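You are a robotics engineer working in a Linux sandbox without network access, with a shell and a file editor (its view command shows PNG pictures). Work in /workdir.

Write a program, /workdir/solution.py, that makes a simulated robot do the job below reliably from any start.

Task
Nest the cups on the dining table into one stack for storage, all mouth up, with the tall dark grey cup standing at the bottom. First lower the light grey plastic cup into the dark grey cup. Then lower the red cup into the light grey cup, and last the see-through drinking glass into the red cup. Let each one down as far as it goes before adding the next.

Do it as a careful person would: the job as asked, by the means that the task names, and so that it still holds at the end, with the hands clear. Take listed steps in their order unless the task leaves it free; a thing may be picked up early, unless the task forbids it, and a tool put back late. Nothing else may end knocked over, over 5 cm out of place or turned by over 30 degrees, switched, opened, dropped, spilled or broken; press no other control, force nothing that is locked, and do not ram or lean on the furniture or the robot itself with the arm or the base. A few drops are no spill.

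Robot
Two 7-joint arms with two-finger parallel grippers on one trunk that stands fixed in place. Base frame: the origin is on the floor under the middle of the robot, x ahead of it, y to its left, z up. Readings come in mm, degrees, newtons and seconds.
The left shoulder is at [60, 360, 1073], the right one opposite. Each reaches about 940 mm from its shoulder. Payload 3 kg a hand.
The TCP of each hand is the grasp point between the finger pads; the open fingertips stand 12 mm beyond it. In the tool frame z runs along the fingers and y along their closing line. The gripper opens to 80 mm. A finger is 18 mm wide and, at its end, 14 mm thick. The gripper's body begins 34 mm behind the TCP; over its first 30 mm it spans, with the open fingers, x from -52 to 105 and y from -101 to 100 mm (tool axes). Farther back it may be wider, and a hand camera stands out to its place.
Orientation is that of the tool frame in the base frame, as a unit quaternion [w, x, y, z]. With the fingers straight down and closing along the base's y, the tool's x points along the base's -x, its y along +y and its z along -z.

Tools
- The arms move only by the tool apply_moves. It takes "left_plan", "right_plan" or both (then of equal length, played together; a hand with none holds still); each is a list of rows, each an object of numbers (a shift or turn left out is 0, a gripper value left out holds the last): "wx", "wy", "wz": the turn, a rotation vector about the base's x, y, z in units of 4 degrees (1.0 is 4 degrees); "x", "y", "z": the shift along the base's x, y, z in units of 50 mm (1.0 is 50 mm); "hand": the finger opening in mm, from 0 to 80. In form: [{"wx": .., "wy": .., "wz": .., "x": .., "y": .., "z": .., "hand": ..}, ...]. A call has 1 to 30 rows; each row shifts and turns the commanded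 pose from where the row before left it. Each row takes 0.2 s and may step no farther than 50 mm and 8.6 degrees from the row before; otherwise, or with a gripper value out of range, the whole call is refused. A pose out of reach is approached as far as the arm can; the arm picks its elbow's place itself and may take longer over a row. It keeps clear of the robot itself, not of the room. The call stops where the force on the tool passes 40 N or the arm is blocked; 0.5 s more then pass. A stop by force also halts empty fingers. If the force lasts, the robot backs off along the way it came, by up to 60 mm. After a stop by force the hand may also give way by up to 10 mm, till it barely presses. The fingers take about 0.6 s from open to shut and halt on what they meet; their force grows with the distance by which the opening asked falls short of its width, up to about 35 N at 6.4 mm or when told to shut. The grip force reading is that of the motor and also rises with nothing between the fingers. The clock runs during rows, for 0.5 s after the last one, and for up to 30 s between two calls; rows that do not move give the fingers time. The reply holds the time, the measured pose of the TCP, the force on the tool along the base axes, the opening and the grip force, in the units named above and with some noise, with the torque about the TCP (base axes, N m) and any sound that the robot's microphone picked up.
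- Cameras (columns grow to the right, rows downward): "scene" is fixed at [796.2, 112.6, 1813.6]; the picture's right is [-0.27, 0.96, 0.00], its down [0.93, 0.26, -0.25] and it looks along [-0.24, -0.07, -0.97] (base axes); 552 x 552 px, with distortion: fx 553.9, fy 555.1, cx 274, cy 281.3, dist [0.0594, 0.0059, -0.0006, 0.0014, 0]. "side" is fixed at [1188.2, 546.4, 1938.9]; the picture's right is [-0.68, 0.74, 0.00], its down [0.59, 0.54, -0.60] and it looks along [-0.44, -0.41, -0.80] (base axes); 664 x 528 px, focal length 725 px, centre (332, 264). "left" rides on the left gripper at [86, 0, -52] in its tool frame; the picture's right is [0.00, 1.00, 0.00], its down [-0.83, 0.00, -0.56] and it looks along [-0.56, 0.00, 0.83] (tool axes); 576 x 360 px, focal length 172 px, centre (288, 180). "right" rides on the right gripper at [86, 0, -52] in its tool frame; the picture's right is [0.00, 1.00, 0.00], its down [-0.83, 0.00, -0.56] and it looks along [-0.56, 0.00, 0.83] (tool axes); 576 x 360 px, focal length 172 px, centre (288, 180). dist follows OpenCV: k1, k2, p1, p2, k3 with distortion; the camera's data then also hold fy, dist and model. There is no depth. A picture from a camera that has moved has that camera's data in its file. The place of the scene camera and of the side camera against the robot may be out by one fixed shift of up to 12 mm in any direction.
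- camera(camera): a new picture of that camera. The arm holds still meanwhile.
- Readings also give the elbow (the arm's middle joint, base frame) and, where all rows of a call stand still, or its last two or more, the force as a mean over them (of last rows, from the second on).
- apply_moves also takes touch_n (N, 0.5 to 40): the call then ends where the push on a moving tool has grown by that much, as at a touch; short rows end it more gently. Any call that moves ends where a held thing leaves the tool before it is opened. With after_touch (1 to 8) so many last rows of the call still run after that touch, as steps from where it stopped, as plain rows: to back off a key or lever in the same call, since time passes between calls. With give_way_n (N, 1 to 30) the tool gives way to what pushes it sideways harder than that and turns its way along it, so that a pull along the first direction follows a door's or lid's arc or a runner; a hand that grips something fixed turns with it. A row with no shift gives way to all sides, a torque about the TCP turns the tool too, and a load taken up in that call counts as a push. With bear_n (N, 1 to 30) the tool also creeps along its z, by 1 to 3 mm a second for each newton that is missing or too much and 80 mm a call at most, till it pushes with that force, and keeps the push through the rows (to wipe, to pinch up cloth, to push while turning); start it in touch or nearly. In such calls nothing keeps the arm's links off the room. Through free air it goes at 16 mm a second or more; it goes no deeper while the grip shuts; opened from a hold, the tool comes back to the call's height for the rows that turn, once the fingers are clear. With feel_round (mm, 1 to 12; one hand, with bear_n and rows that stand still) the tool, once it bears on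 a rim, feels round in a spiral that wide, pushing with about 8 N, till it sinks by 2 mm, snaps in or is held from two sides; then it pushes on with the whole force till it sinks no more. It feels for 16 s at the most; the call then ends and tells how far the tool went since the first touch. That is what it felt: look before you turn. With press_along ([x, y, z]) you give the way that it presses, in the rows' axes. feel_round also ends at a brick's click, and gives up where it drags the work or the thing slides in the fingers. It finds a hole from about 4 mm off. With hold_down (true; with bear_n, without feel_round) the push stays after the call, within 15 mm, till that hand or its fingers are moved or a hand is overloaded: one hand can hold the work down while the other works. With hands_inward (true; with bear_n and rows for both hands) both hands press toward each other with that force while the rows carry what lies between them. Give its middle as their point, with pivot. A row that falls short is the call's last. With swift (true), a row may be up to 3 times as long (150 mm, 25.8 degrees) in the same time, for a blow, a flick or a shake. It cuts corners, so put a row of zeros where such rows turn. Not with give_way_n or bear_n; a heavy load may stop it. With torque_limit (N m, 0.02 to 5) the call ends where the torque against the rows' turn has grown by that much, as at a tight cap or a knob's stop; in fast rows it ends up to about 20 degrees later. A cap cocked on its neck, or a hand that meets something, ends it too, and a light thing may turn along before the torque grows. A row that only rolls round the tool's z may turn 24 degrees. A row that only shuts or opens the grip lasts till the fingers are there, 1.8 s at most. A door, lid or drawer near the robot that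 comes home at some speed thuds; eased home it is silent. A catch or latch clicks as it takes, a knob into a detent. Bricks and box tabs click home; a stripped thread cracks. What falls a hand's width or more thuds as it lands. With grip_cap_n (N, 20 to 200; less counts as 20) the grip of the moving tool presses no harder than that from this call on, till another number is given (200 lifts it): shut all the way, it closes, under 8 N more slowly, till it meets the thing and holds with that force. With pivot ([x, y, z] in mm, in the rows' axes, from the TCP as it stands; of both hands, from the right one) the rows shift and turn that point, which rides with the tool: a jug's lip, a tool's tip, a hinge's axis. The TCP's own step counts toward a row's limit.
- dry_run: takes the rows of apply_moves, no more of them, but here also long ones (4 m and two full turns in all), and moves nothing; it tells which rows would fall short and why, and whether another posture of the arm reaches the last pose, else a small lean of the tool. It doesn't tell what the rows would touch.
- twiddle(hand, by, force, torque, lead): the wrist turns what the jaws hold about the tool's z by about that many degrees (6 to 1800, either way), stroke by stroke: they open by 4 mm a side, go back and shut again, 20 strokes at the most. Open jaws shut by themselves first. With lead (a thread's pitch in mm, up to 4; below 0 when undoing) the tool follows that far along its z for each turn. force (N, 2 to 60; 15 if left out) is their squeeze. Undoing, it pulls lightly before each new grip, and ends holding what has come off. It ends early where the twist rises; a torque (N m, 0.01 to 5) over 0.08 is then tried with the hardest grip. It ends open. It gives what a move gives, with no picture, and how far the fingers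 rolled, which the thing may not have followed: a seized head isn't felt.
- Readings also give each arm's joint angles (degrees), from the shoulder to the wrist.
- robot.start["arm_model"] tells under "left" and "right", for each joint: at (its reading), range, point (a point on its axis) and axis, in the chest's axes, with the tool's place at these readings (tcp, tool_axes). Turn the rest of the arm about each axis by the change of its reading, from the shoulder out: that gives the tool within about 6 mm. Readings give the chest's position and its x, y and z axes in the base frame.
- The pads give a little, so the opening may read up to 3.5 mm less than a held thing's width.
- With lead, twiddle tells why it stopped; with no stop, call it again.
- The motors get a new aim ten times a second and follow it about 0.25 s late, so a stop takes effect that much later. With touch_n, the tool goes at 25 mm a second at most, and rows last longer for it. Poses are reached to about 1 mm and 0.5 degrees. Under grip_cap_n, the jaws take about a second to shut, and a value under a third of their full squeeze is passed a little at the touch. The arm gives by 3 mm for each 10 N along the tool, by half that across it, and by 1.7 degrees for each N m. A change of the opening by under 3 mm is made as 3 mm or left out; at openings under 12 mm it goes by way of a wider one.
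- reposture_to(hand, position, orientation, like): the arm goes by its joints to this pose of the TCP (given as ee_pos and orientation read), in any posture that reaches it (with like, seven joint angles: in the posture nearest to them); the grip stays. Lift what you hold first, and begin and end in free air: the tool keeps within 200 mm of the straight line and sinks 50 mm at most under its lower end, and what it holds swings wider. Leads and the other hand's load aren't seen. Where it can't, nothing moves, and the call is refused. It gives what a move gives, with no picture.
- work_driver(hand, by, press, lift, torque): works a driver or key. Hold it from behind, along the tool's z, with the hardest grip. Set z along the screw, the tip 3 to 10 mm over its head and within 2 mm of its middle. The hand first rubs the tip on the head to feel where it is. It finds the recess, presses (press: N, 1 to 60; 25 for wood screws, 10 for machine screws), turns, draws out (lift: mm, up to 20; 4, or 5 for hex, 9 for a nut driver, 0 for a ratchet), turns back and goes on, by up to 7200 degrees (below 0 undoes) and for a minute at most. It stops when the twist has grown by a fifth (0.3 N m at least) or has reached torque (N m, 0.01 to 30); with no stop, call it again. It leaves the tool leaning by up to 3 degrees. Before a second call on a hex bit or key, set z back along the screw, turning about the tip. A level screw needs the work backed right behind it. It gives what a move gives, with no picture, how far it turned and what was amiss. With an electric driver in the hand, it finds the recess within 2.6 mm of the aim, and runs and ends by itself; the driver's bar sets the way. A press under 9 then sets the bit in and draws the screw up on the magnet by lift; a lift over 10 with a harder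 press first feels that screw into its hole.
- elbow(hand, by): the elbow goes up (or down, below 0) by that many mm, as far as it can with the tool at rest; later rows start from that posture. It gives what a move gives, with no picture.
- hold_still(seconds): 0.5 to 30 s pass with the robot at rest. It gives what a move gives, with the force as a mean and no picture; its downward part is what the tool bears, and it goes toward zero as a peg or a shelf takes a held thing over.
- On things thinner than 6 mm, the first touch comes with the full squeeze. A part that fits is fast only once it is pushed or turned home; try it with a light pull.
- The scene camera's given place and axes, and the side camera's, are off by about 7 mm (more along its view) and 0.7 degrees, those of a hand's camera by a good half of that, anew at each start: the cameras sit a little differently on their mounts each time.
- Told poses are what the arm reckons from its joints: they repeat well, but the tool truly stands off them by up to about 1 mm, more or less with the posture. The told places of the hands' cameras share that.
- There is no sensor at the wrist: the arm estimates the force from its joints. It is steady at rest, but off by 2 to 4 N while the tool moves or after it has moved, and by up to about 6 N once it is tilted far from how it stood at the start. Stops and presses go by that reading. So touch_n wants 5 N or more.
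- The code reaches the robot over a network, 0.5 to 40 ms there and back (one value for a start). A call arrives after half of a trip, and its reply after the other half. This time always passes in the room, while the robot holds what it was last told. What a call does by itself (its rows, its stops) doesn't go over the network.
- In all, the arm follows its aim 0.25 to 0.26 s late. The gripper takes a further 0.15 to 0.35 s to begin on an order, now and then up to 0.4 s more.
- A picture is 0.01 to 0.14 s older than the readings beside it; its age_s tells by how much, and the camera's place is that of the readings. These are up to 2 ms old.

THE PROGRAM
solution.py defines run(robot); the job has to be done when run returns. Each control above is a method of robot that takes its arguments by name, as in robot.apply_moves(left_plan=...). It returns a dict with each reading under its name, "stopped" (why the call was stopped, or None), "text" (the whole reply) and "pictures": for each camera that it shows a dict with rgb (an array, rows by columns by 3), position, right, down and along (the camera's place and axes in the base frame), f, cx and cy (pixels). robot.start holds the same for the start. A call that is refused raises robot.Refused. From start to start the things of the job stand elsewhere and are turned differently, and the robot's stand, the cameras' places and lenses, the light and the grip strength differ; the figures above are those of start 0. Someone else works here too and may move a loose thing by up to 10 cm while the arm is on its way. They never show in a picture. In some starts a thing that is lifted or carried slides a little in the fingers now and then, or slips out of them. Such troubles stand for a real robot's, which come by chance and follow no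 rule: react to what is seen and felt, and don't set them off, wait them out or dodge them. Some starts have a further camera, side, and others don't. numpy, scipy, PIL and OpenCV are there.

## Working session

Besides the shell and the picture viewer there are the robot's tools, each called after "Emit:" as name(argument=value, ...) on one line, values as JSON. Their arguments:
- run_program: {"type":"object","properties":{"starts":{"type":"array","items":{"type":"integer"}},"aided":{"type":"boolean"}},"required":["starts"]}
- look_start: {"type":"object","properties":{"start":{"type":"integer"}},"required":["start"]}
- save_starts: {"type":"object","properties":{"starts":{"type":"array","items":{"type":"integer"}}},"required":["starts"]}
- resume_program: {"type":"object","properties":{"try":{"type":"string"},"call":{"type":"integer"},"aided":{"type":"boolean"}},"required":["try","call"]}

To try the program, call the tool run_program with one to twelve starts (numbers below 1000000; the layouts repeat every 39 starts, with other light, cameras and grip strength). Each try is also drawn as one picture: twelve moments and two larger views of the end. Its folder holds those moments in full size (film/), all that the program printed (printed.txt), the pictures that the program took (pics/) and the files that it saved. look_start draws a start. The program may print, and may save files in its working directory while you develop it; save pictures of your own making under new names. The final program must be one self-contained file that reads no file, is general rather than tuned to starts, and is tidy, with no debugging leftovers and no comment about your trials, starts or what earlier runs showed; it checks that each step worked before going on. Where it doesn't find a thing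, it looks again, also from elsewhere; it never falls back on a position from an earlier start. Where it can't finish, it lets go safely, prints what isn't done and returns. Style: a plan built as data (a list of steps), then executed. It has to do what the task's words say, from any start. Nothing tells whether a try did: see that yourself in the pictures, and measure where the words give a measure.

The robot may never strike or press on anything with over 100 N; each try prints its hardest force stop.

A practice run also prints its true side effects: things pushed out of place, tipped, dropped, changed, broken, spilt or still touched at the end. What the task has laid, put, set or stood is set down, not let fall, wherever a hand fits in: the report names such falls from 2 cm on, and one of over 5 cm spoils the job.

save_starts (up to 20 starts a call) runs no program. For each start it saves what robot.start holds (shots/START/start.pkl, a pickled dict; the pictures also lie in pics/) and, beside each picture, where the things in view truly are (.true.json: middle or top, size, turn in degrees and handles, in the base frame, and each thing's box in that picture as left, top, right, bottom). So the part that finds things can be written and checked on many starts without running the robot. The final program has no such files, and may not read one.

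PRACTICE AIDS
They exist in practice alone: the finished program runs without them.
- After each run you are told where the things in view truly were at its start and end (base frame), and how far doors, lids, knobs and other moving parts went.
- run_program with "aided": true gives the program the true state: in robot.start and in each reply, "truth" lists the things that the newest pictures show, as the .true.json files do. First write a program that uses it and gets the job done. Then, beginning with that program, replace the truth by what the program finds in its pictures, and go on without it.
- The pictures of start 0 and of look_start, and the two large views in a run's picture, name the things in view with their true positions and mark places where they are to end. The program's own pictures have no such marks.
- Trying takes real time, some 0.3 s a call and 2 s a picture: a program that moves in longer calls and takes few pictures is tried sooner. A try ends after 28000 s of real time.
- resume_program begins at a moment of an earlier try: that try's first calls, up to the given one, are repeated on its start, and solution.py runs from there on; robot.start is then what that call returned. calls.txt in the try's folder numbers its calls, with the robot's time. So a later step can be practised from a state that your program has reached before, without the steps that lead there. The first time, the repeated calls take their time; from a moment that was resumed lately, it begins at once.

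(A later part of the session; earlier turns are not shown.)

```bash
cd /workdir && sed -n 1,520p solution.py
```

```text
"""Nests the light grey cup, the red cup and the glass, in that order, in the dark grey cup.

Cups are found by matching the outline of a hollow cone against the edges in the pictures.
Lengths are in mm, angles in degrees, forces in N, all in the robot's base frame.
"""
from contextlib import suppress
from dataclasses import dataclass
from functools import cached_property
from itertools import chain, combinations, product
from operator import itemgetter

import cv2
import numpy as np
from scipy.spatial.transform import Rotation

UP = np.array([0.0, 0.0, 1.0])
TABLE_TOP = 760.0
WORK_AREA = np.array([(280, -900), (1080, 900)])
NEARBY = np.array([(-140, -140), (140, 140)])


# ---------------------------------------------------------------- the cups and the plan

@dataclass(frozen=True)
class Cup:
    name: str
    height: float
    mouth: float            # outer radius at the rim
    slope: float            # how much the wall narrows for each mm of depth
    foot: float             # radius of the bottom
    wall: float
    colour: tuple           # L of its bright parts, mean a, mean b
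    colour_spread: tuple
    clear: bool = False
    heel: float = 0.0       # height of a lowest part that draws in more steeply

    def radius(self, depth):
        return self.mouth - self.slope * depth


DARK = Cup("dark grey cup", 128, 41.8, 0.069, 33, 2.7, (34, 0, 3), (8, 3, 5))
LIGHT = Cup("light grey cup", 108, 41.8, 0.081, 33, 2.7, (58, 0.5, 4.5), (10, 3, 5))
RED = Cup("red cup", 90, 41.8, 0.1, 33, 2.7, (38, 34, 22), (12, 9, 9))
GLASS = Cup("drinking glass", 105, 35.0, 0.013, 27.5, 3.3, (70, -1.5, 11), (10, 4, 6), clear=True, heel=25)


@dataclass(frozen=True)
class Step:
    cup: Cup
    into: Cup
    proud: float            # how far its rim stands over the rim below once it is all the way down


PLAN = [Step(LIGHT, DARK, 52), Step(RED, LIGHT, 42), Step(GLASS, RED, 49)]
ATTEMPTS = 6


class Setback(Exception):
    """A step did not go as expected."""


# ---------------------------------------------------------------- geometry

def unit(v):
    return v / (np.linalg.norm(v, axis=-1, keepdims=True) + 1e-9)


def turn(axis, degrees):
    return Rotation.from_euler(axis, degrees, degrees=True)


def swing_between(a, b):
    """The shortest turn that takes direction a to direction b."""
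    return Rotation.align_vectors(b, a)[0]


def flat_distance(a, b):
    return np.linalg.norm((a - b)[..., :2], axis=-1)


@dataclass(frozen=True)
class Place:
    """Where a cup is: the middle of its rim, and the direction from its foot to its mouth."""
    rim: np.ndarray
    axis: np.ndarray

    @property
    def tilt(self):
        return np.degrees(np.arccos(np.clip(self.axis[2], -1, 1)))

    @property
    def upright(self):
        return self.tilt < 25

    def below(self, depth):
        return self.rim - depth * self.axis

    def shifted(self, by):
        return Place(self.rim + by, self.axis)


def standing(cup, spot):
    return Place(np.r_[spot[:2], TABLE_TOP + cup.height], UP)


def lying(cup, spot=(0, 0)):
    """The cup on its side over a spot of the table, with its mouth to every side."""
    axes = [turn("z", heading).apply(unit(np.array([1, 0, cup.slope]))) for heading in range(0, 360, 15)]
    return [Place(np.r_[spot[:2] + axis[:2] * cup.height / 2, TABLE_TOP + cup.mouth], axis) for axis in axes]


def is_nested(cup, place):
    return place.upright and place.rim[2] > TABLE_TOP + cup.height + 30


def shown_height(cup, place):
    """How much of a resting cup's height is outside the stack."""
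    return next((step.proud for step in PLAN if step.cup == cup and is_nested(cup, place)), cup.height)


def shell(cup, place, depths, count=24, scale=1.0):
    """Rings of points on a cup's wall, at the given depths under its rim."""
    angles = np.linspace(0, 2 * np.pi, count, endpoint=False)
    ring = swing_between(UP, place.axis).apply(np.stack([np.cos(angles), np.sin(angles), 0 * angles], 1))
    return np.concatenate([place.below(d) + ring * cup.radius(d) * scale for d in depths])


def bulk(cup, place):
    """Points on a resting cup and on the stack under it."""
    under = [bulk(step.into, place.shifted(-step.proud * UP))
             for step in PLAN if step.cup == cup and is_nested(cup, place)]
    return np.concatenate([shell(cup, place, np.linspace(0, cup.height, 8)), *under])


def maximise(score, spread, rounds=8, count=160):
    """Cross-entropy search around zero; score rates a whole array of trials."""
    rng = np.random.default_rng(0)
    best, root = np.zeros(len(spread)), np.diag(spread).astype(float)
    for _ in range(rounds):
        trials = best + rng.normal(size=(count, len(spread))) @ root
        trials[0] = best
        elite = trials[np.argsort(-score(trials))[:count // 10]]
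        moves = elite - best
        best = elite[:4].mean(0)
        scatter = 0.8 * moves.T @ moves / len(moves) + 0.1 * root.T @ root
        root = np.linalg.cholesky(scatter + 1e-9 * np.eye(len(spread))).T
    return best


# ---------------------------------------------------------------- seeing

CAMERA_PLACE = np.array([86.0, 0.0, -52.0])
CAMERA_AXES = np.array([[0, 1, 0], [-0.827, 0, -0.5622], [-0.5622, 0, 0.827]])
PAD_EDGES = np.array([((9, 8.8, 9.7), (9, 8.9, -4.5)),
                      ((9, 8.9, -4.5), (-9, 11.2, -2.3)),
                      ((9, 0, 9.7), (9, 8.8, 9.7))])
FAINT, FOUND, SURE = 0.3, 0.42, 0.57        # shares of a cup's outline that show as edges
APART = 38                                  # sightings with their rims nearer than this are one cup


def sample(image, pixels):
    return cv2.remap(image, pixels.astype(np.float32), None, cv2.INTER_LINEAR)


def camera_mount(shot, opening):
    """A hand camera's true place and axes in the tool frame, from where the finger pads show."""
    ends = PAD_EDGES + (0, opening / 2, 0)
    ends = np.concatenate([ends, ends[:, ::-1] * (1, -1, 1)])
    points = ends[:, 0] + np.linspace(0.15, 0.85, 10)[:, None, None] * (ends[:, 1] - ends[:, 0])
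    points = (points - CAMERA_PLACE) @ CAMERA_AXES.T
    grey = np.log(cv2.cvtColor(shot["rgb"], cv2.COLOR_RGB2GRAY) + np.float32(20))
    centre = complex(shot["cx"] - 0.5, shot["cy"] - 0.5)

    def contrast(image, errors):
        q = points - errors[:, None, None, :3]
        roll = np.exp(1j * np.radians(errors[:, 3, None, None]))
        pixels = (q[..., 0] + 1j * q[..., 1]) / q[..., 2] * roll * shot["f"] + centre
        across = (pixels[:, -1:] - pixels[:, :1]) * -1j
        across *= 0.6 / abs(across)
        bright, dark = (sample(image, np.stack([p.real, p.imag], -1).reshape(len(p), -1, 2))
                        for p in (pixels + across, pixels - across))
        return np.tanh((bright - dark) / 0.4).mean(1) - 0.02 * errors[:, 3] ** 2

    error = np.zeros(4)
    for blur, spread in ((3.5, (3, 3, 5, 0.01)), (0.8, (1, 1, 1.5, 0.3))):
        image = cv2.GaussianBlur(grey, (0, 0), blur)
        error = error + maximise(lambda trials: contrast(image, error + trials), spread)
    return CAMERA_PLACE + error[:3] @ CAMERA_AXES, turn("z", error[3]).as_matrix() @ CAMERA_AXES


def outline(cup, rims, axes, eye, shown, count):
    """The lines that a cup shows to the eye, for many places at once: points, steps along them, weights."""
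    rims, axes = rims[:, None], axes[:, None]
    sight = eye - rims
    above = (sight * axes).sum(-1, keepdims=True)
    reach = np.linalg.norm(sight - above * axes, axis=-1, keepdims=True) + 1e-9
    front = (sight - above * axes) / reach
    side = np.cross(axes, front)
    around = ((np.arange(count) + 0.5) / count * 2 * np.pi - np.pi)[None, :, None]
    lines = []

    def graze(depth, radius, slope):
        """How far round from its front the line of sight grazes a cone, and how well its flanks show."""
        angle = np.arccos(np.clip((radius + slope * (above + depth)) / reach, -1, 1))
        return angle, np.clip(1.5 * angle - 0.4, 0, 1)

    def ring(depth, radius, weight):
        out = np.cos(around) * front + np.sin(around) * side
        lines.append((rims + radius * out - depth * axes, np.cross(axes, out) * radius * 2 * np.pi / count, weight))

    def flanks(depth, radius, slope, length, points):
        angle, weight = graze(depth, radius, slope)
        down = np.linspace(0.05 * length, length, points)[None, :, None]
        for sign in (1, -1):
            out = np.cos(angle) * front + sign * np.sin(angle) * side
            lines.append((rims + (radius - slope * down) * out - (depth + down) * axes,
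                          (axes + slope * out) * length / points, weight))

    angle, side_on = graze(0, cup.mouth, cup.slope)
    facing = abs(around) < angle
    into_mouth, onto_foot = (np.clip(4 * rise / reach, 0, 1) for rise in (above, -above - cup.height))
    inside = into_mouth + 0.3 * cup.clear * np.clip(-4 * above / reach, 0, 1)
    ring(0, cup.mouth, np.maximum(facing, inside))
    ring(0, cup.mouth - cup.wall, inside)
    for radius in (cup.mouth, cup.mouth - cup.wall)[:1 + cup.clear]:
        flanks(0, radius, cup.slope, (0.7 if cup.clear else 0.9) * shown, count // 3)
    if shown == cup.height:
        ring(cup.height, cup.foot, np.maximum(side_on * (facing != (above < -cup.height)), cup.clear * onto_foot))
        if cup.heel:
            knee = cup.height - cup.heel
            flanks(knee, cup.radius(knee), (cup.radius(knee) - cup.foot) / cup.heel, cup.heel, count // 8)
    return [np.concatenate([np.broadcast_to(line[i], line[0].shape) for line in lines], 1) for i in range(3)]


class Picture:
    """One camera's picture, with what it takes to rate a cup's outline and colour in it."""

    def __init__(self, shot, eye=None, axes=None):
        self.shot = shot
        self.exact = eye is not None
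        self.eye = eye if self.exact else np.array(shot["position"], float)
        self.axes = axes if self.exact else np.array([shot["right"], shot["down"], shot["along"]], float)
        self.lab = cv2.cvtColor(shot["rgb"].astype(np.float32) / 255, cv2.COLOR_RGB2Lab)
        self.open = np.ones(self.lab.shape[:2], np.float32)
        smooth = cv2.GaussianBlur(self.lab, (0, 0), 0.6)
        gx, gy = (cv2.Sobel(smooth, cv2.CV_32F, *order, scale=1 / 8) for order in ((1, 0), (0, 1)))
        power = (gx * gx + gy * gy).sum(2)
        edges = np.dstack([(gy * gy - gx * gx).sum(2), -2 * (gx * gy).sum(2)])
        self.edges = {0: edges / (0.5 * power + cv2.GaussianBlur(power, (0, 0), 2.0) + 2.0)[..., None]}

    def move_to_base(self, pose):
        """Turns a picture in the tool frame into one in the base frame."""
        self.eye, self.axes = pose.at + pose.rotation.apply(self.eye), pose.rotation.apply(self.axes)

    def project(self, points):
        q = (points - self.eye) @ self.axes.T
        x, y = (q[..., i] / np.maximum(q[..., 2], 1.0) for i in (0, 1))
        if "dist" in self.shot:
            k1, k2, p1, p2, k3 = self.shot["dist"]
            r2 = np.minimum(x * x + y * y, 1.0)
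            bulge = 1 + r2 * (k1 + r2 * (k2 + r2 * k3))
            x, y = (x * bulge + 2 * p1 * x * y + p2 * (r2 + 2 * x * x),
                    y * bulge + 2 * p2 * x * y + p1 * (r2 + 2 * y * y))
        fx, fy = self.shot["f"], self.shot.get("fy", self.shot["f"])
        return np.stack([self.shot["cx"] - 0.5 + fx * x, self.shot["cy"] - 0.5 + fy * y], -1)

    def cover(self, points):
        """Leaves out the part of the picture that a convex body hides."""
        hull = cv2.convexHull(np.clip(self.project(points), -3000, 3000).round().astype(np.int32))
        cv2.fillConvexPoly(self.open, hull, 0)

    def edge_match(self, cup, rims, axes, shown, blur=0.0, count=48):
        """For each place, the share of the visible outline that runs along an edge; blur is in mm."""
        blur = round(2 * blur * self.shot["f"] / np.linalg.norm(rims - self.eye, axis=1).mean()) / 2
        if blur not in self.edges:
            self.edges[blur] = cv2.GaussianBlur(self.edges[0], (0, 0), blur)
        points, steps, weights = outline(cup, rims, axes, self.eye, shown, count)
        pixels = self.project(points)
        steps = self.project(points + 0.1 * steps) - pixels
        weights = weights[..., 0] * np.linalg.norm(steps, axis=-1) ** 0.5
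        visible = weights * sample(self.open, pixels)
        u, v = np.moveaxis(unit(steps), -1, 0)
        edges = sample(self.edges[blur], pixels)
        match = edges[..., 0] * (u * u - v * v) + edges[..., 1] * 2 * u * v
        return (match * visible).sum(1) / (np.maximum(visible.sum(1), 0.5 * weights.sum(1)) + 1e-9)

    def colour_miss(self, cup, place, shifts, shown):
        """For each shift of a place, how far the colour there is from the cup's: about 0.1 is usual."""
        pixels = self.project(shell(cup, place, np.array([0, 0.35, 0.7]) * shown, 7, 0.7) + shifts[:, None])
        visible = sample(self.open, pixels)[..., None] + 1e-6
        lab = sample(self.lab, pixels)
        mean = (lab * visible).sum(1) / visible.sum(1)
        spread = np.sqrt(((lab - mean[:, None]) ** 2 * visible).sum(1) / visible.sum(1))
        miss = (mean + spread * (1.2, 0, 0) - cup.colour) / cup.colour_spread
        takes_on_colour = cup.clear and shown < cup.height
        return (0.005 if takes_on_colour else 0.025) * (miss ** 2).sum(1) + (visible.mean((1, 2)) < 0.25)

    def fit(self, cup, place, shown, shift, lean=0.0):
        """The best matching place within about that shift and lean of the given one, and its match."""
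        spread = np.r_[shift, np.broadcast_to(lean, 3)] + 1e-3
        found = np.zeros(6)

        def places(changes):
            axes = Rotation.from_rotvec(changes[:, 3:], degrees=True).apply(place.axis)
            return place.rim + changes[:, :3], axes

        def rate(changes, blur):
            return self.edge_match(cup, *places(changes), shown, blur) - 0.002 * ((changes / spread) ** 2).sum(1)

        for blur, width in ((2.5, 1.0), (0.0, 0.4)):
            found = found + maximise(lambda trials: rate(found + trials, blur), spread * width)
        rims, axes = places(found[None])
        return Place(rims[0], axes[0]), self.edge_match(cup, rims, axes, shown)[0]

    def blandness(self, points):
        """From 0 where a cup-sized patch stands out from its surroundings to 1 where it does not."""
        scale = self.shot["f"] / np.median(np.linalg.norm(points - self.eye, axis=1))
        patch, around = (cv2.blur(self.lab, (int(size * scale) + 1,) * 2) for size in (40, 160))
        contrast = np.linalg.norm((patch - around) * (0.3, 1, 1), axis=2)
        return np.exp(-sample(contrast, self.project(points[:, None]))[:, 0] / 4)

    def rate(self, cup, place, shift):
        """A score for the cup being within about that shift of a resting place, and the best place there."""
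        shown = shown_height(cup, place)
        place, match = self.fit(cup, place, shown, (shift, shift, 0), (0, 0, 6))
        return match - self.colour_miss(cup, place, np.zeros((1, 3)), shown)[0], place

    def search(self, cup, postures, area, keep=3):
        """The few best places, with scores, for a cup that has one of these postures somewhere in the area."""
        (x0, y0), (x1, y1) = area
        shown = shown_height(cup, postures[0])
        shifts = np.mgrid[x0:x1:7, y0:y1:7, 0:1].reshape(3, -1).T
        bland = 0.2 * self.blandness(postures[0].below(shown / 2) + shifts)
        rims, axes, scores = [], [], []
        for posture in postures:
            miss = self.colour_miss(cup, posture, shifts, shown) + bland
            likely = np.argsort(miss)[:3000 if len(postures) == 1 else 600]
            rims.append(posture.rim + shifts[likely])
            axes.append(np.tile(posture.axis, (len(likely), 1)))
            scores.append(self.edge_match(cup, rims[-1], axes[-1], shown, 3.0, 24) - 0.5 * miss[likely])
        rims, axes, scores = (np.concatenate(v) for v in (rims, axes, scores))
        sightings = []
        for _ in range(keep):
            best = np.argmax(scores)
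            scores[(flat_distance(rims, rims[best]) < 20) & (axes @ axes[best] > 0.8)] = -9
            sightings.append(self.rate(cup, Place(rims[best], axes[best]), 4))
        return sightings


def sight(pictures, cup, postures):
    """Searches each picture for a cup and checks each find in all of them: (support, cup, place)."""
    sightings = []
    for picture in pictures:
        for score, place in picture.search(cup, postures, WORK_AREA):
            if score > FOUND:
                views = {other: other.rate(cup, place, 10) for other in pictures}
                votes = {other: max(0, score - FAINT) for other, (score, _) in views.items()}
                clearest = max(pictures, key=lambda other: votes[other] * (1 + other.exact))
                sightings.append((sum(votes.values()), cup, views[clearest][1]))
    return sightings


def best_supported(sightings, least):
    """Picks a place for each cup, the best supported first, and no place twice."""
    found = {}
    for support, cup, place in sorted(sightings, key=itemgetter(0), reverse=True):
        taken = any(np.linalg.norm(place.rim - other.rim) < APART for other in found.values())
        if support > least and cup not in found and not taken:
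            found[cup] = place
    return found


# ---------------------------------------------------------------- moving

DOWN = Rotation.from_quat([0, 1, 0, 0])         # the tool with its fingers down, closing along y
PAD_MIDDLE, PAD_END = np.array([(0, 0, 3.0), (0, 0, 7.0)])
LONGEST_STRETCH = 717                           # from the shoulder to the wrist
TOUCH = 6                                       # the push that ends a guarded move
MOST_ROWS = 30                                  # in one call
# Places for the left hand to look from, as x, y, z and yaw; the first one is out of the way.
LOOKOUTS = [(420, 530, 1180, -20), (600, 230, 1150, 0), (420, 200, 1170, -10), (650, 480, 1130, -40)]


@dataclass(frozen=True)
class Pose:
    """A tool pose. The angles are yaw, roll and pitch from DOWN; the yaw counts whole turns of the wrist."""
    at: np.ndarray
    angles: np.ndarray

    @classmethod
    def of(cls, at, rotation, near_yaw):
        angles = (rotation * DOWN.inv()).as_euler("ZXY", degrees=True)
        angles[0] = near_yaw + (angles[0] - near_yaw + 180) % 360 - 180
        return cls(at, angles)

    @cached_property
    def rotation(self):
        return turn("ZXY", self.angles) * DOWN

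    def shifted(self, by):
        return Pose(self.at + by, self.angles)

    def raised_to(self, z):
        return self.shifted(max(0, z - self.at[2]) * UP)

    def aside(self):
        """The pose from which the camera sees past a held cup to what is under it at this pose."""
        yaw, _, pitch = self.angles
        return self.shifted(turn("z", yaw).apply([60 + pitch, 0, 0]))

    def to_base(self, held):
        return Place(self.at + self.rotation.apply(held.rim), self.rotation.apply(held.axis))

    def to_tool(self, place):
        back = self.rotation.inv()
        return Place(back.apply(place.rim - self.at), back.apply(place.axis))

    def aimed(self, held, place):
        """The nearest pose at which a cup that is held so in the tool frame is at the place."""
        rotation = swing_between(self.rotation.apply(held.axis), place.axis) * self.rotation
        return Pose.of(place.rim - rotation.apply(held.rim), rotation, self.angles[0])

    def spun(self, place, degrees):
        """The pose swung round the axis of a cup at that place."""
        spin = Rotation.from_rotvec(place.axis * degrees, degrees=True)
        return Pose.of(place.rim + spin.apply(self.at - place.rim), spin * self.rotation, self.angles[0])


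def first(options):
    """The first option that is not None."""
    return next(filter(None, options), None)


def effort(start, end):
    """The cost of going from one pose to another."""
    return abs(end.angles[0] - start.angles[0]) / 200 + flat_distance(start.at, end.at) / 200


@dataclass(frozen=True)
class Grip:
    """A hold on a cup: a pinch on the wall at one side (1 or -1), or right across the cup (0).

    The pitch is the fingers' angle to the cup's axis. Under 90 they hold it at the rim, over 90 near the foot.
    """
    cup: Cup
    side: int
    pitch: float

    @property
    def at_rim(self):
        return abs(self.pitch) < 90

    @property
    def opening(self):
        return 32 if self.side else 80

    @property
    def squeeze(self):
        return 200 if self.side or self.cup.clear else 20

    @property
    def bite(self):
        """How far under the rim the pads sit, with the cup just clear of the fingers' roots and the palm."""
        sin, cos = np.sin(np.radians(abs(self.pitch))), np.cos(np.radians(self.pitch))
        if self.at_rim:
            return min(22 * cos - 6 * sin, (33 - self.cup.mouth * sin) / cos)
        return self.cup.height - min(35, (self.cup.foot * sin - 37) / cos)

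    @property
    def sighted(self):
        """Whether the hand's camera then sees enough of the cup, and of what is under it, to nest it."""
        return self.at_rim and (self.pitch <= 10 and not self.side if self.cup.clear else -10 <= self.pitch <= 30)

    @property
    def cost(self):
        """A steep hand bites less deep, a camera that leans down sees the rim edge-on, and glass is heavy."""
        return (self.pitch / (18 if self.pitch < 0 else 11)) ** 2 + 10 * abs(self.side) * self.cup.clear

    @cached_property
    def held(self):
        """The cup's place in the tool frame."""
        pads = np.array([0, self.side * (self.cup.radius(self.bite) - self.cup.wall / 2), -self.bite])
        pose = Pose(pads, np.array([0, -self.side * np.degrees(np.arctan(self.cup.slope)), -self.pitch]))
        return pose.to_tool(Place(np.zeros(3), UP)).shifted(PAD_MIDDLE if self.at_rim else PAD_END)

    def fits(self, opening):
        return 1.2 < opening < 11 if self.side else abs(opening - 2 * self.cup.radius(self.bite)) < 8

    def withdrawn(self, pose, place, gap):
        """A pose that holds the cup at a place, drawn back till the fingertips are that gap from it."""
        way = place.axis if place.upright else -pose.rotation.apply(UP)
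        return pose.shifted(way * (gap + (self.bite + 13 if self.at_rim else 48)))


def grips(cup):
    sides = (0,) if 2 * cup.mouth < 75 else (1, -1)
    pitches = (-52, -45, -38, -30, -20, -10, 0, 10, 20, 30, 42)
    at_rim = [Grip(cup, side, pitch) for side, pitch in product(sides, pitches)]
    at_foot = [Grip(cup, 0, pitch) for pitch in (-135, -115, -95, 95, 115)]
    return [grip for grip in at_rim + at_foot if grip.bite > 5]


def far_grips(cup):
    """Shallow pinches that reach a little farther than any other grip, to draw a standing cup nearer."""
    return [grip for side, pitch in product((1, -1), (-52, -60)) if (grip := Grip(cup, side, pitch)).bite > 5]


def finger_boxes(opening):
    """Pads and fingers as (low corner, high corner) in the tool frame."""
    half = opening / 2
    boxes = np.array([((-10, half, -8), (10, half + 15, 12)), ((-11, half, -34), (11, half + 27, -8))])
    return np.concatenate([boxes, np.sort(boxes * (1, -1, 1), axis=1)])


BODY_BOXES = np.array([((-35, -102, -110), (35, 102, -34)),
                       ((-55, -55, -290), (55, 55, -50)),
                       ((35, -30, -110), (108, 30, -34))])


def corners(boxes):
```

```bash
cd /workdir && sed -n 520,1032p solution.py
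```

```text
def corners(boxes):
    return np.array([list(product(*box.T)) for box in boxes])


def rows_through(poses, pace):
    """Rows for apply_moves that lead through the poses, in steps of pace mm and a fifth as many degrees."""
    rows = []
    for start, end in zip(poses, poses[1:]):
        shift, spin = end.at - start.at, end.angles - start.angles
        count = int(max(np.linalg.norm(shift), 5 * abs(spin).sum()) / pace) + 1
        turns = turn("ZXY", start.angles + np.linspace(0, 1, count + 1)[:, None] * spin)
        for step in (turns[1:] * turns[:-1].inv()).as_rotvec(degrees=True):
            rows.append(dict(zip(("x", "y", "z", "wx", "wy", "wz"), np.r_[shift / count / 50, step / 4].tolist())))
    return rows


class Arm:
    """One arm with its hand and camera. grip and held tell how it holds a cup, and are None otherwise."""

    def __init__(self, robot, side):
        self.robot, self.side = robot, side
        self.mirror = 1 if side == "left" else -1
        self.shoulder = np.array(robot.start["chest position"]) + (60, 360 * self.mirror, 0)
        self.readings = robot.start
        self.mount = camera_mount(robot.start["pictures"][side], self.read("opening"))
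        self.grip = self.held = None

    def read(self, name):
        return self.readings[f"{self.side}_{name}"]

    def middle_yaw(self, point):
        """The yaw at which the last joint is in the middle of its range."""
        x, y, _ = point - self.shoulder
        return np.degrees(np.arctan2(y, x)) - 45 * self.mirror

    @property
    def pose(self):
        at = np.array(self.read("ee_pos"))
        return Pose.of(at, Rotation.from_quat(np.roll(self.read("orientation"), -1)), self.middle_yaw(at))

    @property
    def load(self):
        """The held cup's place."""
        return self.pose.to_base(self.held)

    def lookout(self, index):
        x, y, z, yaw = LOOKOUTS[index]
        return Pose(np.array([x, y * self.mirror, z], float), np.array([yaw * self.mirror, 0.0, 0.0]))

    def wrist(self, pose):
        along = pose.rotation.apply(UP)
        flange = pose.at - 207 * along
        back = self.shoulder - flange
        return flange + 88 * unit(back - (back @ along) * along)

    def strain(self, pose):
        """How awkward a pose is for this arm; infinite where it is out of reach."""
        stretch = np.linalg.norm(self.wrist(pose) - self.shoulder)
        twist = abs(pose.angles[0] - self.middle_yaw(pose.at))
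        if not 260 < stretch < LONGEST_STRETCH or twist > 147:
            return np.inf
        return (max(0, stretch - 665) ** 2 + max(0, 330 - stretch) ** 2) / 500 + twist / 150

    def clearance(self, pose, opening, obstacles):
        """The least gap from the hand and the forearm to the table and to the given points."""
        boxes = np.concatenate([finger_boxes(opening), BODY_BOXES])
        local = pose.rotation.inv().apply(obstacles - pose.at)[:, None]
        hand = np.linalg.norm(local - np.clip(local, boxes[:, 0], boxes[:, 1]), axis=2).min()
        lowest = pose.at[2] + pose.rotation.apply(corners(boxes).reshape(-1, 3))[:, 2].min()
        wrist = self.wrist(pose)
        housing = 85 * self.mirror * unit(np.cross(self.shoulder - wrist, pose.rotation.apply(UP)))
        forearm = wrist + np.linspace(-0.1, 0.4, 6)[:, None] * (self.shoulder - wrist)
        forearm = np.concatenate([forearm, forearm[1:4] + housing])
        arm = min(np.linalg.norm(obstacles[:, None] - forearm, axis=2).min(), wrist[2] - TABLE_TOP) - 70
        return min(hand, lowest - TABLE_TOP + 3, arm)

    def above(self, pose, height):
        """The pose raised to the height, and drawn in if it would be out of reach there."""
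        raised = pose.raised_to(height)
        out = self.wrist(raised) - self.shoulder
        spare = np.sqrt((LONGEST_STRETCH - 5) ** 2 - out[2] ** 2) - np.hypot(*out[:2])
        return raised.shifted(unit(out * (1, 1, 0)) * min(0, spare))

    def route(self, start, goal, height):
        """Up to the height, across and down. A large turn is made nearer to the shoulder."""
        rise, over = self.above(start, height), self.above(goal, height)
        if flat_distance(start.at, goal.at) < 20 and abs(goal.angles - start.angles).max() < 10:
            return [goal]
        if abs(goal.angles - start.angles).max() < 30:
            return [rise, over, goal]
        out = [(pose.at - self.shoulder) * (1, 1, 0) for pose in (rise, over)]
        pulls = [unit(v) * min(0, 620 - np.linalg.norm(v)) for v in out]
        return [rise, rise.shifted(pulls[0]), over.shifted(pulls[1]), over, goal]

    def reaches(self, poses):
        rows = rows_through([self.pose, *poses], 250)
        return "fall short" not in self.robot.dry_run(**{f"{self.side}_plan": rows[:MOST_ROWS]})["text"]

    def play(self, rows, **options):
        """Runs the rows and tells whether a touch ended them."""
        for start in range(0, len(rows), MOST_ROWS):
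            self.readings = self.robot.apply_moves(**{f"{self.side}_plan": rows[start:start + MOST_ROWS]}, **options)
            stopped = self.readings["stopped"]
            if self.grip and not self.grip.fits(self.read("opening")):
                cup, self.grip, self.held = self.grip.cup, None, None
                raise Setback(f"the {cup.name} is no longer between the fingers")
            if stopped and "as much as was asked" in stopped:
                return True
            if stopped:
                raise Setback(stopped)
        return False

    def move(self, *poses, pace=40):
        """A move through free air that has to arrive."""
        self.play(rows_through([self.pose, *poses], pace))
        if np.linalg.norm(self.pose.at - poses[-1].at) > 2:
            self.play(rows_through([self.pose, poses[-1]], 10))
        if np.linalg.norm(self.pose.at - poses[-1].at) > 6:
            raise Setback(f"the {self.side} arm fell short of its aim")

    def feel(self, goal, pace):
        """A guarded move; tells whether something was touched on the way."""
        return self.play(rows_through([self.pose, goal], pace), touch_n=TOUCH)

    def set_fingers(self, opening, squeeze=200):
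        self.grip = self.held = None
        if abs(self.read("opening") - opening) > 3:
            self.play([{"hand": opening}], grip_cap_n=squeeze)

    def measure_load(self, picture, shown):
        """Fits the held cup in a picture in the tool frame. It can only slide down and swing between the pads."""
        last, down = self.held, -self.pose.rotation.inv().apply(UP)
        fits = [picture.fit(self.grip.cup, last.shifted(slide * down), shown, (2, 0.5, 3), (0.5, 2.5, 0.5))
                for slide in (0, 9, 18, 27)]
        fits = [(match - 0.003 * np.linalg.norm(place.rim - last.rim), place)
                for place, match in fits if match > FOUND and (place.rim - last.rim) @ down > -4]
        self.held = max(fits, key=itemgetter(0), default=(0, last))[1]

    def look(self, shown=None):
        """Takes a picture; a held cup is measured anew in it and, unless it is clear, then left out of it."""
        picture = Picture(self.robot.camera(camera=self.side)["pictures"][self.side], *self.mount)
        for box in corners(finger_boxes(self.read("opening"))):
            picture.cover(box)
        if self.grip:
            cup = self.grip.cup
            self.measure_load(picture, shown or cup.height)
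            if not cup.clear:
                picture.cover(shell(cup, self.held, (0, cup.height), scale=1.03))
        picture.move_to_base(self.pose)
        return picture


# ---------------------------------------------------------------- the job

class Job:
    def __init__(self, robot):
        self.robot = robot
        self.arms = [Arm(robot, "left"), Arm(robot, "right")]
        self.places = {}            # where the stack's top cup and the cups on the table were last seen
        self.spots = []             # where a cup has been on the table, so that there is room for one
        self.shunned = []           # spots that are too far away or have something on them
        self.surveys = 0

    @property
    def carrier(self):
        return next((arm for arm in self.arms if arm.grip), None)

    # ---- knowing where things are

    def survey(self, steps):
        """Finds the cups that these steps need, looking from one lookout after another."""
        step, sightings = steps[0], []
        base = TABLE_TOP + step.into.height if step is PLAN[0] else self.places[step.into].rim[2]
        heights = {s.cup: [TABLE_TOP + s.cup.height] for s in steps} | {step.into: [base]}
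        heights[step.cup].append(base + step.proud)
        if self.carrier:
            del heights[self.carrier.grip.cup]
        for _ in LOOKOUTS:
            pictures = self.pictures_from_next_lookout()
            for cup in heights:
                for height in heights[cup]:
                    sightings += sight(pictures, cup, [Place(height * UP, UP)])
            plain = best_supported(sightings, 0.7)
            for picture, cup in product(pictures, plain):
                picture.cover(bulk(cup, plain[cup]))
            for cup in heights.keys() - plain.keys():
                if heights[cup][0] == TABLE_TOP + cup.height:
                    sightings += sight(pictures, cup, lying(cup))
            found = best_supported(sightings, 0.4)
            if step.cup in found and is_nested(step.cup, found[step.cup]):
                found[step.into] = found[step.cup].shifted(-step.proud * UP)
            if found.keys() == heights.keys():
                break
        self.places.update(found)
        self.spots += [place.below(cup.height / 2) for cup, place in found.items() if not is_nested(cup, place)]
        missing = [cup for cup in (step.cup, step.into) if cup in heights and cup not in found]
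        if missing:
            raise Setback(f"the {missing[0].name} is nowhere to be seen")

    def pictures_from_next_lookout(self):
        """A picture from every camera; from the second time on, the hands first go to another viewpoint."""
        if self.surveys:
            self.park(*self.arms)
            for arm in self.arms:
                with suppress(Setback):
                    self.travel(arm, arm.lookout(0 if arm.grip else self.surveys % len(LOOKOUTS)))
        self.surveys += 1
        fixed = sorted(self.robot.start["pictures"].keys() - {"left", "right"})
        return ([arm.look() for arm in self.arms]
                + [Picture(self.robot.camera(camera=name)["pictures"][name]) for name in fixed])

    def follow(self, cup, picture, least=FOUND):
        """Finds a cup again, by preference where it was; tells how far it has moved, or None if it does not show."""
        last = self.places[cup]
        height = last.rim[2] if is_nested(cup, last) else TABLE_TOP + cup.height
        postures = [Place(height * UP, UP)] if last.upright else lying(cup)
        others = [place.rim for other, place in self.places.items() if other != cup]
        area = last.below(cup.height / 2)[:2] + NEARBY
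        sightings = [(score + 0.08 * (np.linalg.norm(place.rim - last.rim) < 10), place)
                     for score, place in picture.search(cup, postures, area)
                     if all(np.linalg.norm(place.rim - rim) > APART for rim in others)]
        score, place = max(sightings, key=itemgetter(0), default=(0, None))
        if score < least:
            return None
        if np.linalg.norm(place.rim - picture.eye) < 160:
            place, _ = picture.fit(cup, place, shown_height(cup, place), (2, 2, 3), 1.5)
        self.places[cup] = place
        return np.linalg.norm(place.rim - last.rim)

    def insist(self, cup, picture):
        """Like follow, for a cup that has to show."""
        moved = self.follow(cup, picture)
        if moved is None:
            raise Setback(f"the {cup.name} does not show where it was")
        return moved

    def seat_of(self, step):
        """Where the step's cup is once it is all the way down."""
        return Place(self.places[step.into].rim + step.proud * UP, UP)

    def obstacles(self, cup):
        """Points on all the cups but this one."""
        return np.concatenate([bulk(other, place) for other, place in self.places.items() if other != cup])

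    def travel_height(self, carried=None):
        """The TCP's height at which the hand, and the cup that it carries, pass over everything."""
        tops = [bulk(cup, place)[:, 2].max() for cup, place in self.places.items() if cup != carried]
        return max(tops + [TABLE_TOP + DARK.height]) + (carried.height + 20 if carried else 80)

    # ---- planning

    def free(self, cup, spots):
        """Those of the spots that have room for a cup, without near repeats."""
        obstacles, free = self.obstacles(cup), []
        for spot in spots:
            fresh = all(flat_distance(spot, other) > 35 for other in free + self.shunned)
            if fresh and flat_distance(spot, obstacles).min() > 60:
                free.append(spot)
        return free

    def rests(self, cup):
        """Lists of places on the table for a cup, best first: upright, or lying ready to be stood up."""
        between = [(a + b) / 2 for a, b in combinations(self.spots, 2) if flat_distance(a, b) > 100]
        choices = [self.free(cup, self.spots[::-1]), self.free(cup, between)]
        hands = [(arm, grip) for arm in self.arms for grip in grips(cup) if grip.pitch == 30]
        for spots in choices:
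            yield [standing(cup, spot) for spot in spots]
        for spots in choices:
            yield [place for spot in spots for place in lying(cup, spot)[::2]
                   if any(cost < 12 for arm, grip in hands for cost, _ in self.poses_at(place, arm, grip, grip.held))]

    def poses_at(self, place, arm, grip, held):
        """The poses within reach and clear of other things that hold a cup at a place, each with a cost."""
        obstacles, height, options = self.obstacles(grip.cup), self.travel_height(grip.cup), []
        middle = Pose(place.rim, np.array([arm.middle_yaw(place.rim), 0, 0])).aimed(held, place)
        for degrees in range(-180, 180, 12 if place.upright else 6):
            pose = middle.spun(place, degrees)
            way = [pose, grip.withdrawn(pose, place, 35), arm.above(pose, height)]
            if is_nested(grip.cup, place):
                way += [pose.raised_to(height), pose.raised_to(height).aside()]
            cost = max(map(arm.strain, way))
            if cost < np.inf and (gap := arm.clearance(pose, grip.opening, obstacles)) > 5:
                options.append((cost + max(0, 35 - gap) ** 2 / 120, pose))
        return sorted(options, key=itemgetter(0))

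    def choose_grip(self, cup, goals, choices):
        """The arm, grip and pose with which a cup is most easily taken to one of the goals, or None."""
        options = []
        for arm, grip in product(self.arms, choices):
            takes = self.poses_at(self.places[cup], arm, grip, grip.held)[:4]
            puts = [option for goal in goals if takes for option in self.poses_at(goal, arm, grip, grip.held)]
            for take_cost, take in takes if puts else ():
                cost, put = min(((cost + effort(take, put), put) for cost, put in puts), key=itemgetter(0))
                options.append((cost + take_cost + grip.cost, arm, grip, take, put))
        for _, arm, grip, take, put in sorted(options, key=itemgetter(0))[:25]:
            self.park(*(other for other in self.arms if other is not arm))
            there = arm.route(arm.pose, take, self.travel_height())
            if arm.reaches(there + arm.route(take, put, self.travel_height(cup))):
                return arm, grip, take
        return None

    def choose_put(self, arm, goals):
        """The goal that the held cup most easily gets to, with the pose for that, or None."""
        options = [(cost + effort(arm.pose, put), put, goal)
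                   for goal in goals for cost, put in self.poses_at(goal, arm, arm.grip, arm.held)]
        for _, put, goal in sorted(options, key=itemgetter(0))[:15]:
            if arm.reaches(arm.route(arm.pose, put, self.travel_height(arm.grip.cup))):
                return put, goal
        return None

    # ---- acting

    def travel(self, arm, goal, pace=40):
        arm.move(*arm.route(arm.pose, goal, self.travel_height(arm.grip and arm.grip.cup)), pace=pace)

    def rise(self, arm):
        height = self.travel_height(arm.grip and arm.grip.cup)
        if arm.pose.at[2] < height - 10:
            arm.move(arm.above(arm.pose, height), pace=25)

    def park(self, *arms):
        for arm in sorted(arms, key=lambda arm: arm.pose.at[1] * arm.mirror):
            if np.linalg.norm(arm.pose.at - arm.lookout(0).at) > 20:
                self.travel(arm, arm.lookout(0))

    def approach(self, arm, grip, take):
        """Brings the open fingers to just before the cup in stages, with a look at each.

        Tells whether the cup is still near enough to the place that the pose was chosen for.
        """
        cup = grip.cup
        planned, gaps = self.places[cup], [35, 6]
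        arm.set_fingers(grip.opening)
        self.travel(arm, arm.above(grip.withdrawn(take, planned, 35), self.travel_height()))
        picture = arm.look()
        self.insist(cup, picture)
        for other in self.places.keys() - {cup}:
            self.follow(other, picture, SURE)
        for _ in range(9):
            place = self.places[cup]
            if np.linalg.norm(place.rim - planned.rim) > 15:
                break
            if not gaps:
                return True
            arm.move(grip.withdrawn(take.aimed(grip.held, place), place, gaps[0]), pace=25)
            if self.insist(cup, arm.look()) < 3:
                gaps.pop(0)
        return False

    def take(self, cup, step):
        """Grips a cup so that it can go into the stack or, failing that, to a better place on the table."""
        for _ in range(6):
            choices = grips(cup)
            sighted = [grip for grip in choices if grip.sighted and cup == step.cup]
            choice = self.choose_grip(cup, [self.seat_of(step)], sighted)
            if not choice and self.places[cup].upright:
                self.shunned.append(self.places[cup].rim)
                choices += far_grips(cup)
            choice = choice or first(self.choose_grip(cup, goals, choices) for goals in self.rests(cup))
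            if not choice:
                raise Setback(f"no arm can get hold of the {cup.name}")
            if self.approach(*choice):
                break
        else:
            raise Setback(f"the {cup.name} does not stay in place")
        (arm, grip, take), place = choice, self.places[cup]
        if arm.feel(take.aimed(grip.held, place), 10):
            arm.move(grip.withdrawn(arm.pose, place, 12), pace=15)
            raise Setback(f"the fingers met something on their way to the {cup.name}")
        arm.set_fingers(0, grip.squeeze)
        if not grip.fits(arm.read("opening")):
            arm.set_fingers(grip.opening)
            arm.move(grip.withdrawn(arm.pose, place, 12), pace=15)
            raise Setback(f"the fingers did not close on the {cup.name}")
        arm.grip, arm.held = grip, arm.pose.to_tool(place)
        self.spots.append(place.below(cup.height / 2))

    def line_up(self, arm, put, step):
        """Measures the stack from beside it, brings the held cup over it and enters its mouth.

        A cup that catches on the rim is set down, to be gripped anew.
        """
        def over(gap):
            return put.aimed(arm.held, Place(self.places[step.into].rim + (step.cup.height + gap) * UP, UP))

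        for _ in range(8):
            self.travel(arm, over(30).aside(), 30)
            if self.insist(step.into, arm.look()) > 4:
                continue
            arm.move(over(30), over(12), pace=20)
            stack = self.places[step.into]
            place, match = arm.look().fit(step.into, stack, shown_height(step.into, stack), (2, 2, 0))
            if match > FAINT and flat_distance(place.rim, stack.rim) < 5:
                self.places[step.into] = place if match > SURE else stack
                arm.move(over(6), pace=10)
                if arm.feel(over(-15), 5):
                    self.set_down(arm)
                    raise Setback(f"the {step.cup.name} caught on the rim of the {step.into.name}")
                return
            self.rise(arm)
        raise Setback(f"the {step.into.name} does not stay in place")

    def let_down(self, arm, goal):
        """Lowers the held cup until it is borne, and tells how far above the goal that is."""
        for margin, pace in ((18, 10), (-15, 2)):
            drop = arm.load.rim[2] - goal.rim[2] - margin
            if drop > 4 and arm.feel(arm.pose.shifted(-drop * UP), pace):
                arm.look(shown_height(arm.grip.cup, goal))
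                return arm.load.rim[2] - goal.rim[2]
        raise Setback(f"nothing bears the {arm.grip.cup.name}")

    def seat(self, arm, step):
        """Lets the cup down as far as it goes; where it binds early, it is eased up, righted and turned."""
        seat = self.seat_of(step)
        inward = np.sign(arm.middle_yaw(seat.rim) - arm.pose.angles[0])
        for twist in (18, 9, -18, None):
            excess = self.let_down(arm, seat)
            if excess < 5 or twist is None:
                break
            eased = seat.shifted(min(excess + 14, step.cup.height - step.proud - 6) * UP)
            arm.move(arm.pose.aimed(arm.held, eased), pace=5)
            arm.move(arm.pose.spun(seat, twist * inward), pace=20)
        unloaded = arm.read("ft_force")[2]
        for _ in range(8):
            arm.play([{"z": -2 / 50}, {}, {}])
            if arm.read("ft_force")[2] - unloaded > 8:
                break
        arm.play([{"z": 3 / 50}])

    def let_go(self, arm):
        """Opens the fingers, draws them off the cup and looks at how it rests."""
        grip, place = arm.grip, arm.load
        self.places[grip.cup] = place
        arm.set_fingers(grip.opening)
        arm.move(grip.withdrawn(arm.pose, place, 35), pace=15)
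        self.insist(grip.cup, arm.look())

    def set_down(self, arm):
        """Puts the held cup on the table, if need be back where it was."""
        cup = arm.grip.cup
        for _ in range(4):
            choice = first(self.choose_put(arm, goals) for goals in chain(self.rests(cup), [[self.places[cup]]]))
            if not choice:
                break
            put, goal = choice
            self.shunned.append(goal.below(cup.height / 2))
            self.travel(arm, put.aimed(arm.held, goal.shifted(65 * UP)), 25)
            arm.look()
            arm.move(put.aimed(arm.held, goal.shifted(55 * UP)), pace=10)
            if self.let_down(arm, goal) < 9:
                self.shunned.pop()
                return self.let_go(arm)
        raise Setback(f"there is no room to set the {cup.name} down")

    def advance(self, step):
        """Does the next part of a step, and tells whether the step is then done."""
        arm = self.carrier
        if not arm:
            self.take(step.cup if self.places[step.into].upright else step.into, step)
            return False
        foot, mouth = arm.load.below(arm.grip.cup.height), self.places[step.into].rim
        if flat_distance(foot, mouth) > 20 or foot[2] > mouth[2]:
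            self.rise(arm)
            arm.look()
            firm = (arm.held.rim - PAD_MIDDLE) @ arm.held.axis > -3
            ready = firm and arm.grip.sighted and arm.grip.cup == step.cup and self.places[step.into].upright
            choice = ready and self.choose_put(arm, [self.seat_of(step)])
            if not choice:
                self.set_down(arm)
                return False
            self.line_up(arm, choice[0], step)
        self.seat(arm, step)
        self.let_go(arm)
        place, seat = self.places[step.cup], self.seat_of(step)
        if flat_distance(place.rim, seat.rim) > 15 or place.rim[2] > seat.rim[2] + 14 or place.tilt > 8:
            raise Setback(f"the {step.cup.name} does not sit down in the {step.into.name}")
        del self.places[step.into]
        return True

    def execute(self, plan):
        """Works through the plan and returns the steps that could not be done."""
        for index, step in enumerate(plan):
            for attempt in range(ATTEMPTS):
                try:
                    if attempt or step.cup not in self.places:
                        self.survey(plan[index:])
                    if any(self.advance(step) for _ in range(10)):
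                        print(f"The {step.cup.name} is in the {step.into.name}.")
                        break
                except (Setback, self.robot.Refused) as setback:
                    print(f"Setback: {setback}.")
            else:
                return plan[index:]
        return []

    def clear_away(self):
        """Sets down what is still held and takes both hands out of the way; tells whether that worked."""
        for _ in range(ATTEMPTS):
            with suppress(Setback, self.robot.Refused):
                if self.carrier:
                    self.set_down(self.carrier)
                self.park(*self.arms)
                return True
        return False


def run(robot):
    job = Job(robot)
    undone = job.execute(PLAN)
    if not job.clear_away():
        print("Not done: the hands are not clear.")
    for step in undone:
        print(f"Not done: the {step.cup.name} is not in the {step.into.name}.")
```

```bash
cd /workdir && ls runs/018_start1001 && cat runs/018_start1001/printed.txt && cat lg.sh && cat build.sh && head -c 1500 runs/018_start1001/calls.txt; ls runs/018_start1001/pics | head
```

```text
calls.txt
film
film.png
pics
printed.txt
solution.py
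The light grey cup is in the dark grey cup.
The red cup is in the light grey cup.
The drinking glass is in the red cup.
#!/bin/sh
# lg.sh run pattern lines : condensed log from the first match on
grep -v -e ' sc \[' -e 'dry .*every row' -e 'park/travel' -e 'pictures_from' -e 'sight .*\[\]' runs/$1/log.txt | sed -n "/$2/,\$p" | sed -e 's/; the commanded.*//' -e 's/take\/approach\/travel/tat/' -e 's/ [LDRG]\[[^]]*\]t0//g' | head -${3:-60} | cut -c1-200
#!/bin/sh
cat part1.py part2.py > final.py
case "$1" in
final) cp final.py solution.py;;
tip) cat final.py devlog.py devtip.py > solution.py;;
far) cat final.py devlog.py devfar.py > solution.py;;
*) cat final.py devlog.py > solution.py;;
esac
1 0.1 s camera
2 0.2 s camera
3 0.2 s camera
4 0.3 s camera
5 20.1 s apply_moves
6 20.1 s dry_run
7 21.6 s apply_moves
8 25.1 s apply_moves
9 25.1 s camera
10 26.9 s apply_moves
11 26.9 s camera
12 28.1 s apply_moves
13 28.1 s camera
14 30.6 s apply_moves
15 31.7 s apply_moves
16 33.6 s apply_moves
17 33.6 s camera
18 33.9 s dry_run
19 36.0 s apply_moves
20 36.0 s camera
21 37.9 s apply_moves
22 37.9 s camera
23 38.9 s apply_moves
24 40.4 s apply_moves
25 41.9 s apply_moves
26 43.6 s apply_moves
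27 43.7 s camera
28 44.9 s apply_moves
29 46.4 s apply_moves
30 47.2 s apply_moves
31 49.1 s apply_moves
32 49.1 s camera
33 50.5 s apply_moves
34 51.6 s apply_moves
35 52.3 s apply_moves
36 54.2 s apply_moves
37 54.2 s camera
38 55.6 s apply_moves
39 57.1 s apply_moves
40 57.8 s apply_moves
41 60.5 s apply_moves
42 60.5 s camera
43 61.9 s apply_moves
44 63.0 s apply_moves
45 64.1 s apply_moves
46 64.8 s apply_moves
47 66.3 s apply_moves
48 67.8 s apply_moves
49 68.5 s apply_moves
50 68.5 s camera
51 69.1 s dry_run
52 71.4 s apply_moves
53 71.4 s camera
54 73.7 s apply_moves
55 73.7 s camera
56 75.0 s apply_moves
57 75.0 s camera
58 77.5 s apply_moves
59 78.6 s apply_moves
60 80.9 s apply_moves
61 80.9 s camera
62 81.2 s dry_run
63 84.0 s apply_moves
64 84.0 s camera
65 86.0 s apply_moves
66 86.0 s camera
67 87.1 s apply_moves
68 88.6 s apply_moves
69 89.7 s apply_moves
70 91.7 s apply_moves
71 91.7 s camera
72 93.1 s apply_moves
73 94.6 s apply_moves
74 95.3 s apply_moves
75 98.2 s a000_left.json
000_left.png
000_right.json
000_right.png
000_scene.json
000_scene.png
000_side.json
000_side.png
001_left.json
001_left.png
```

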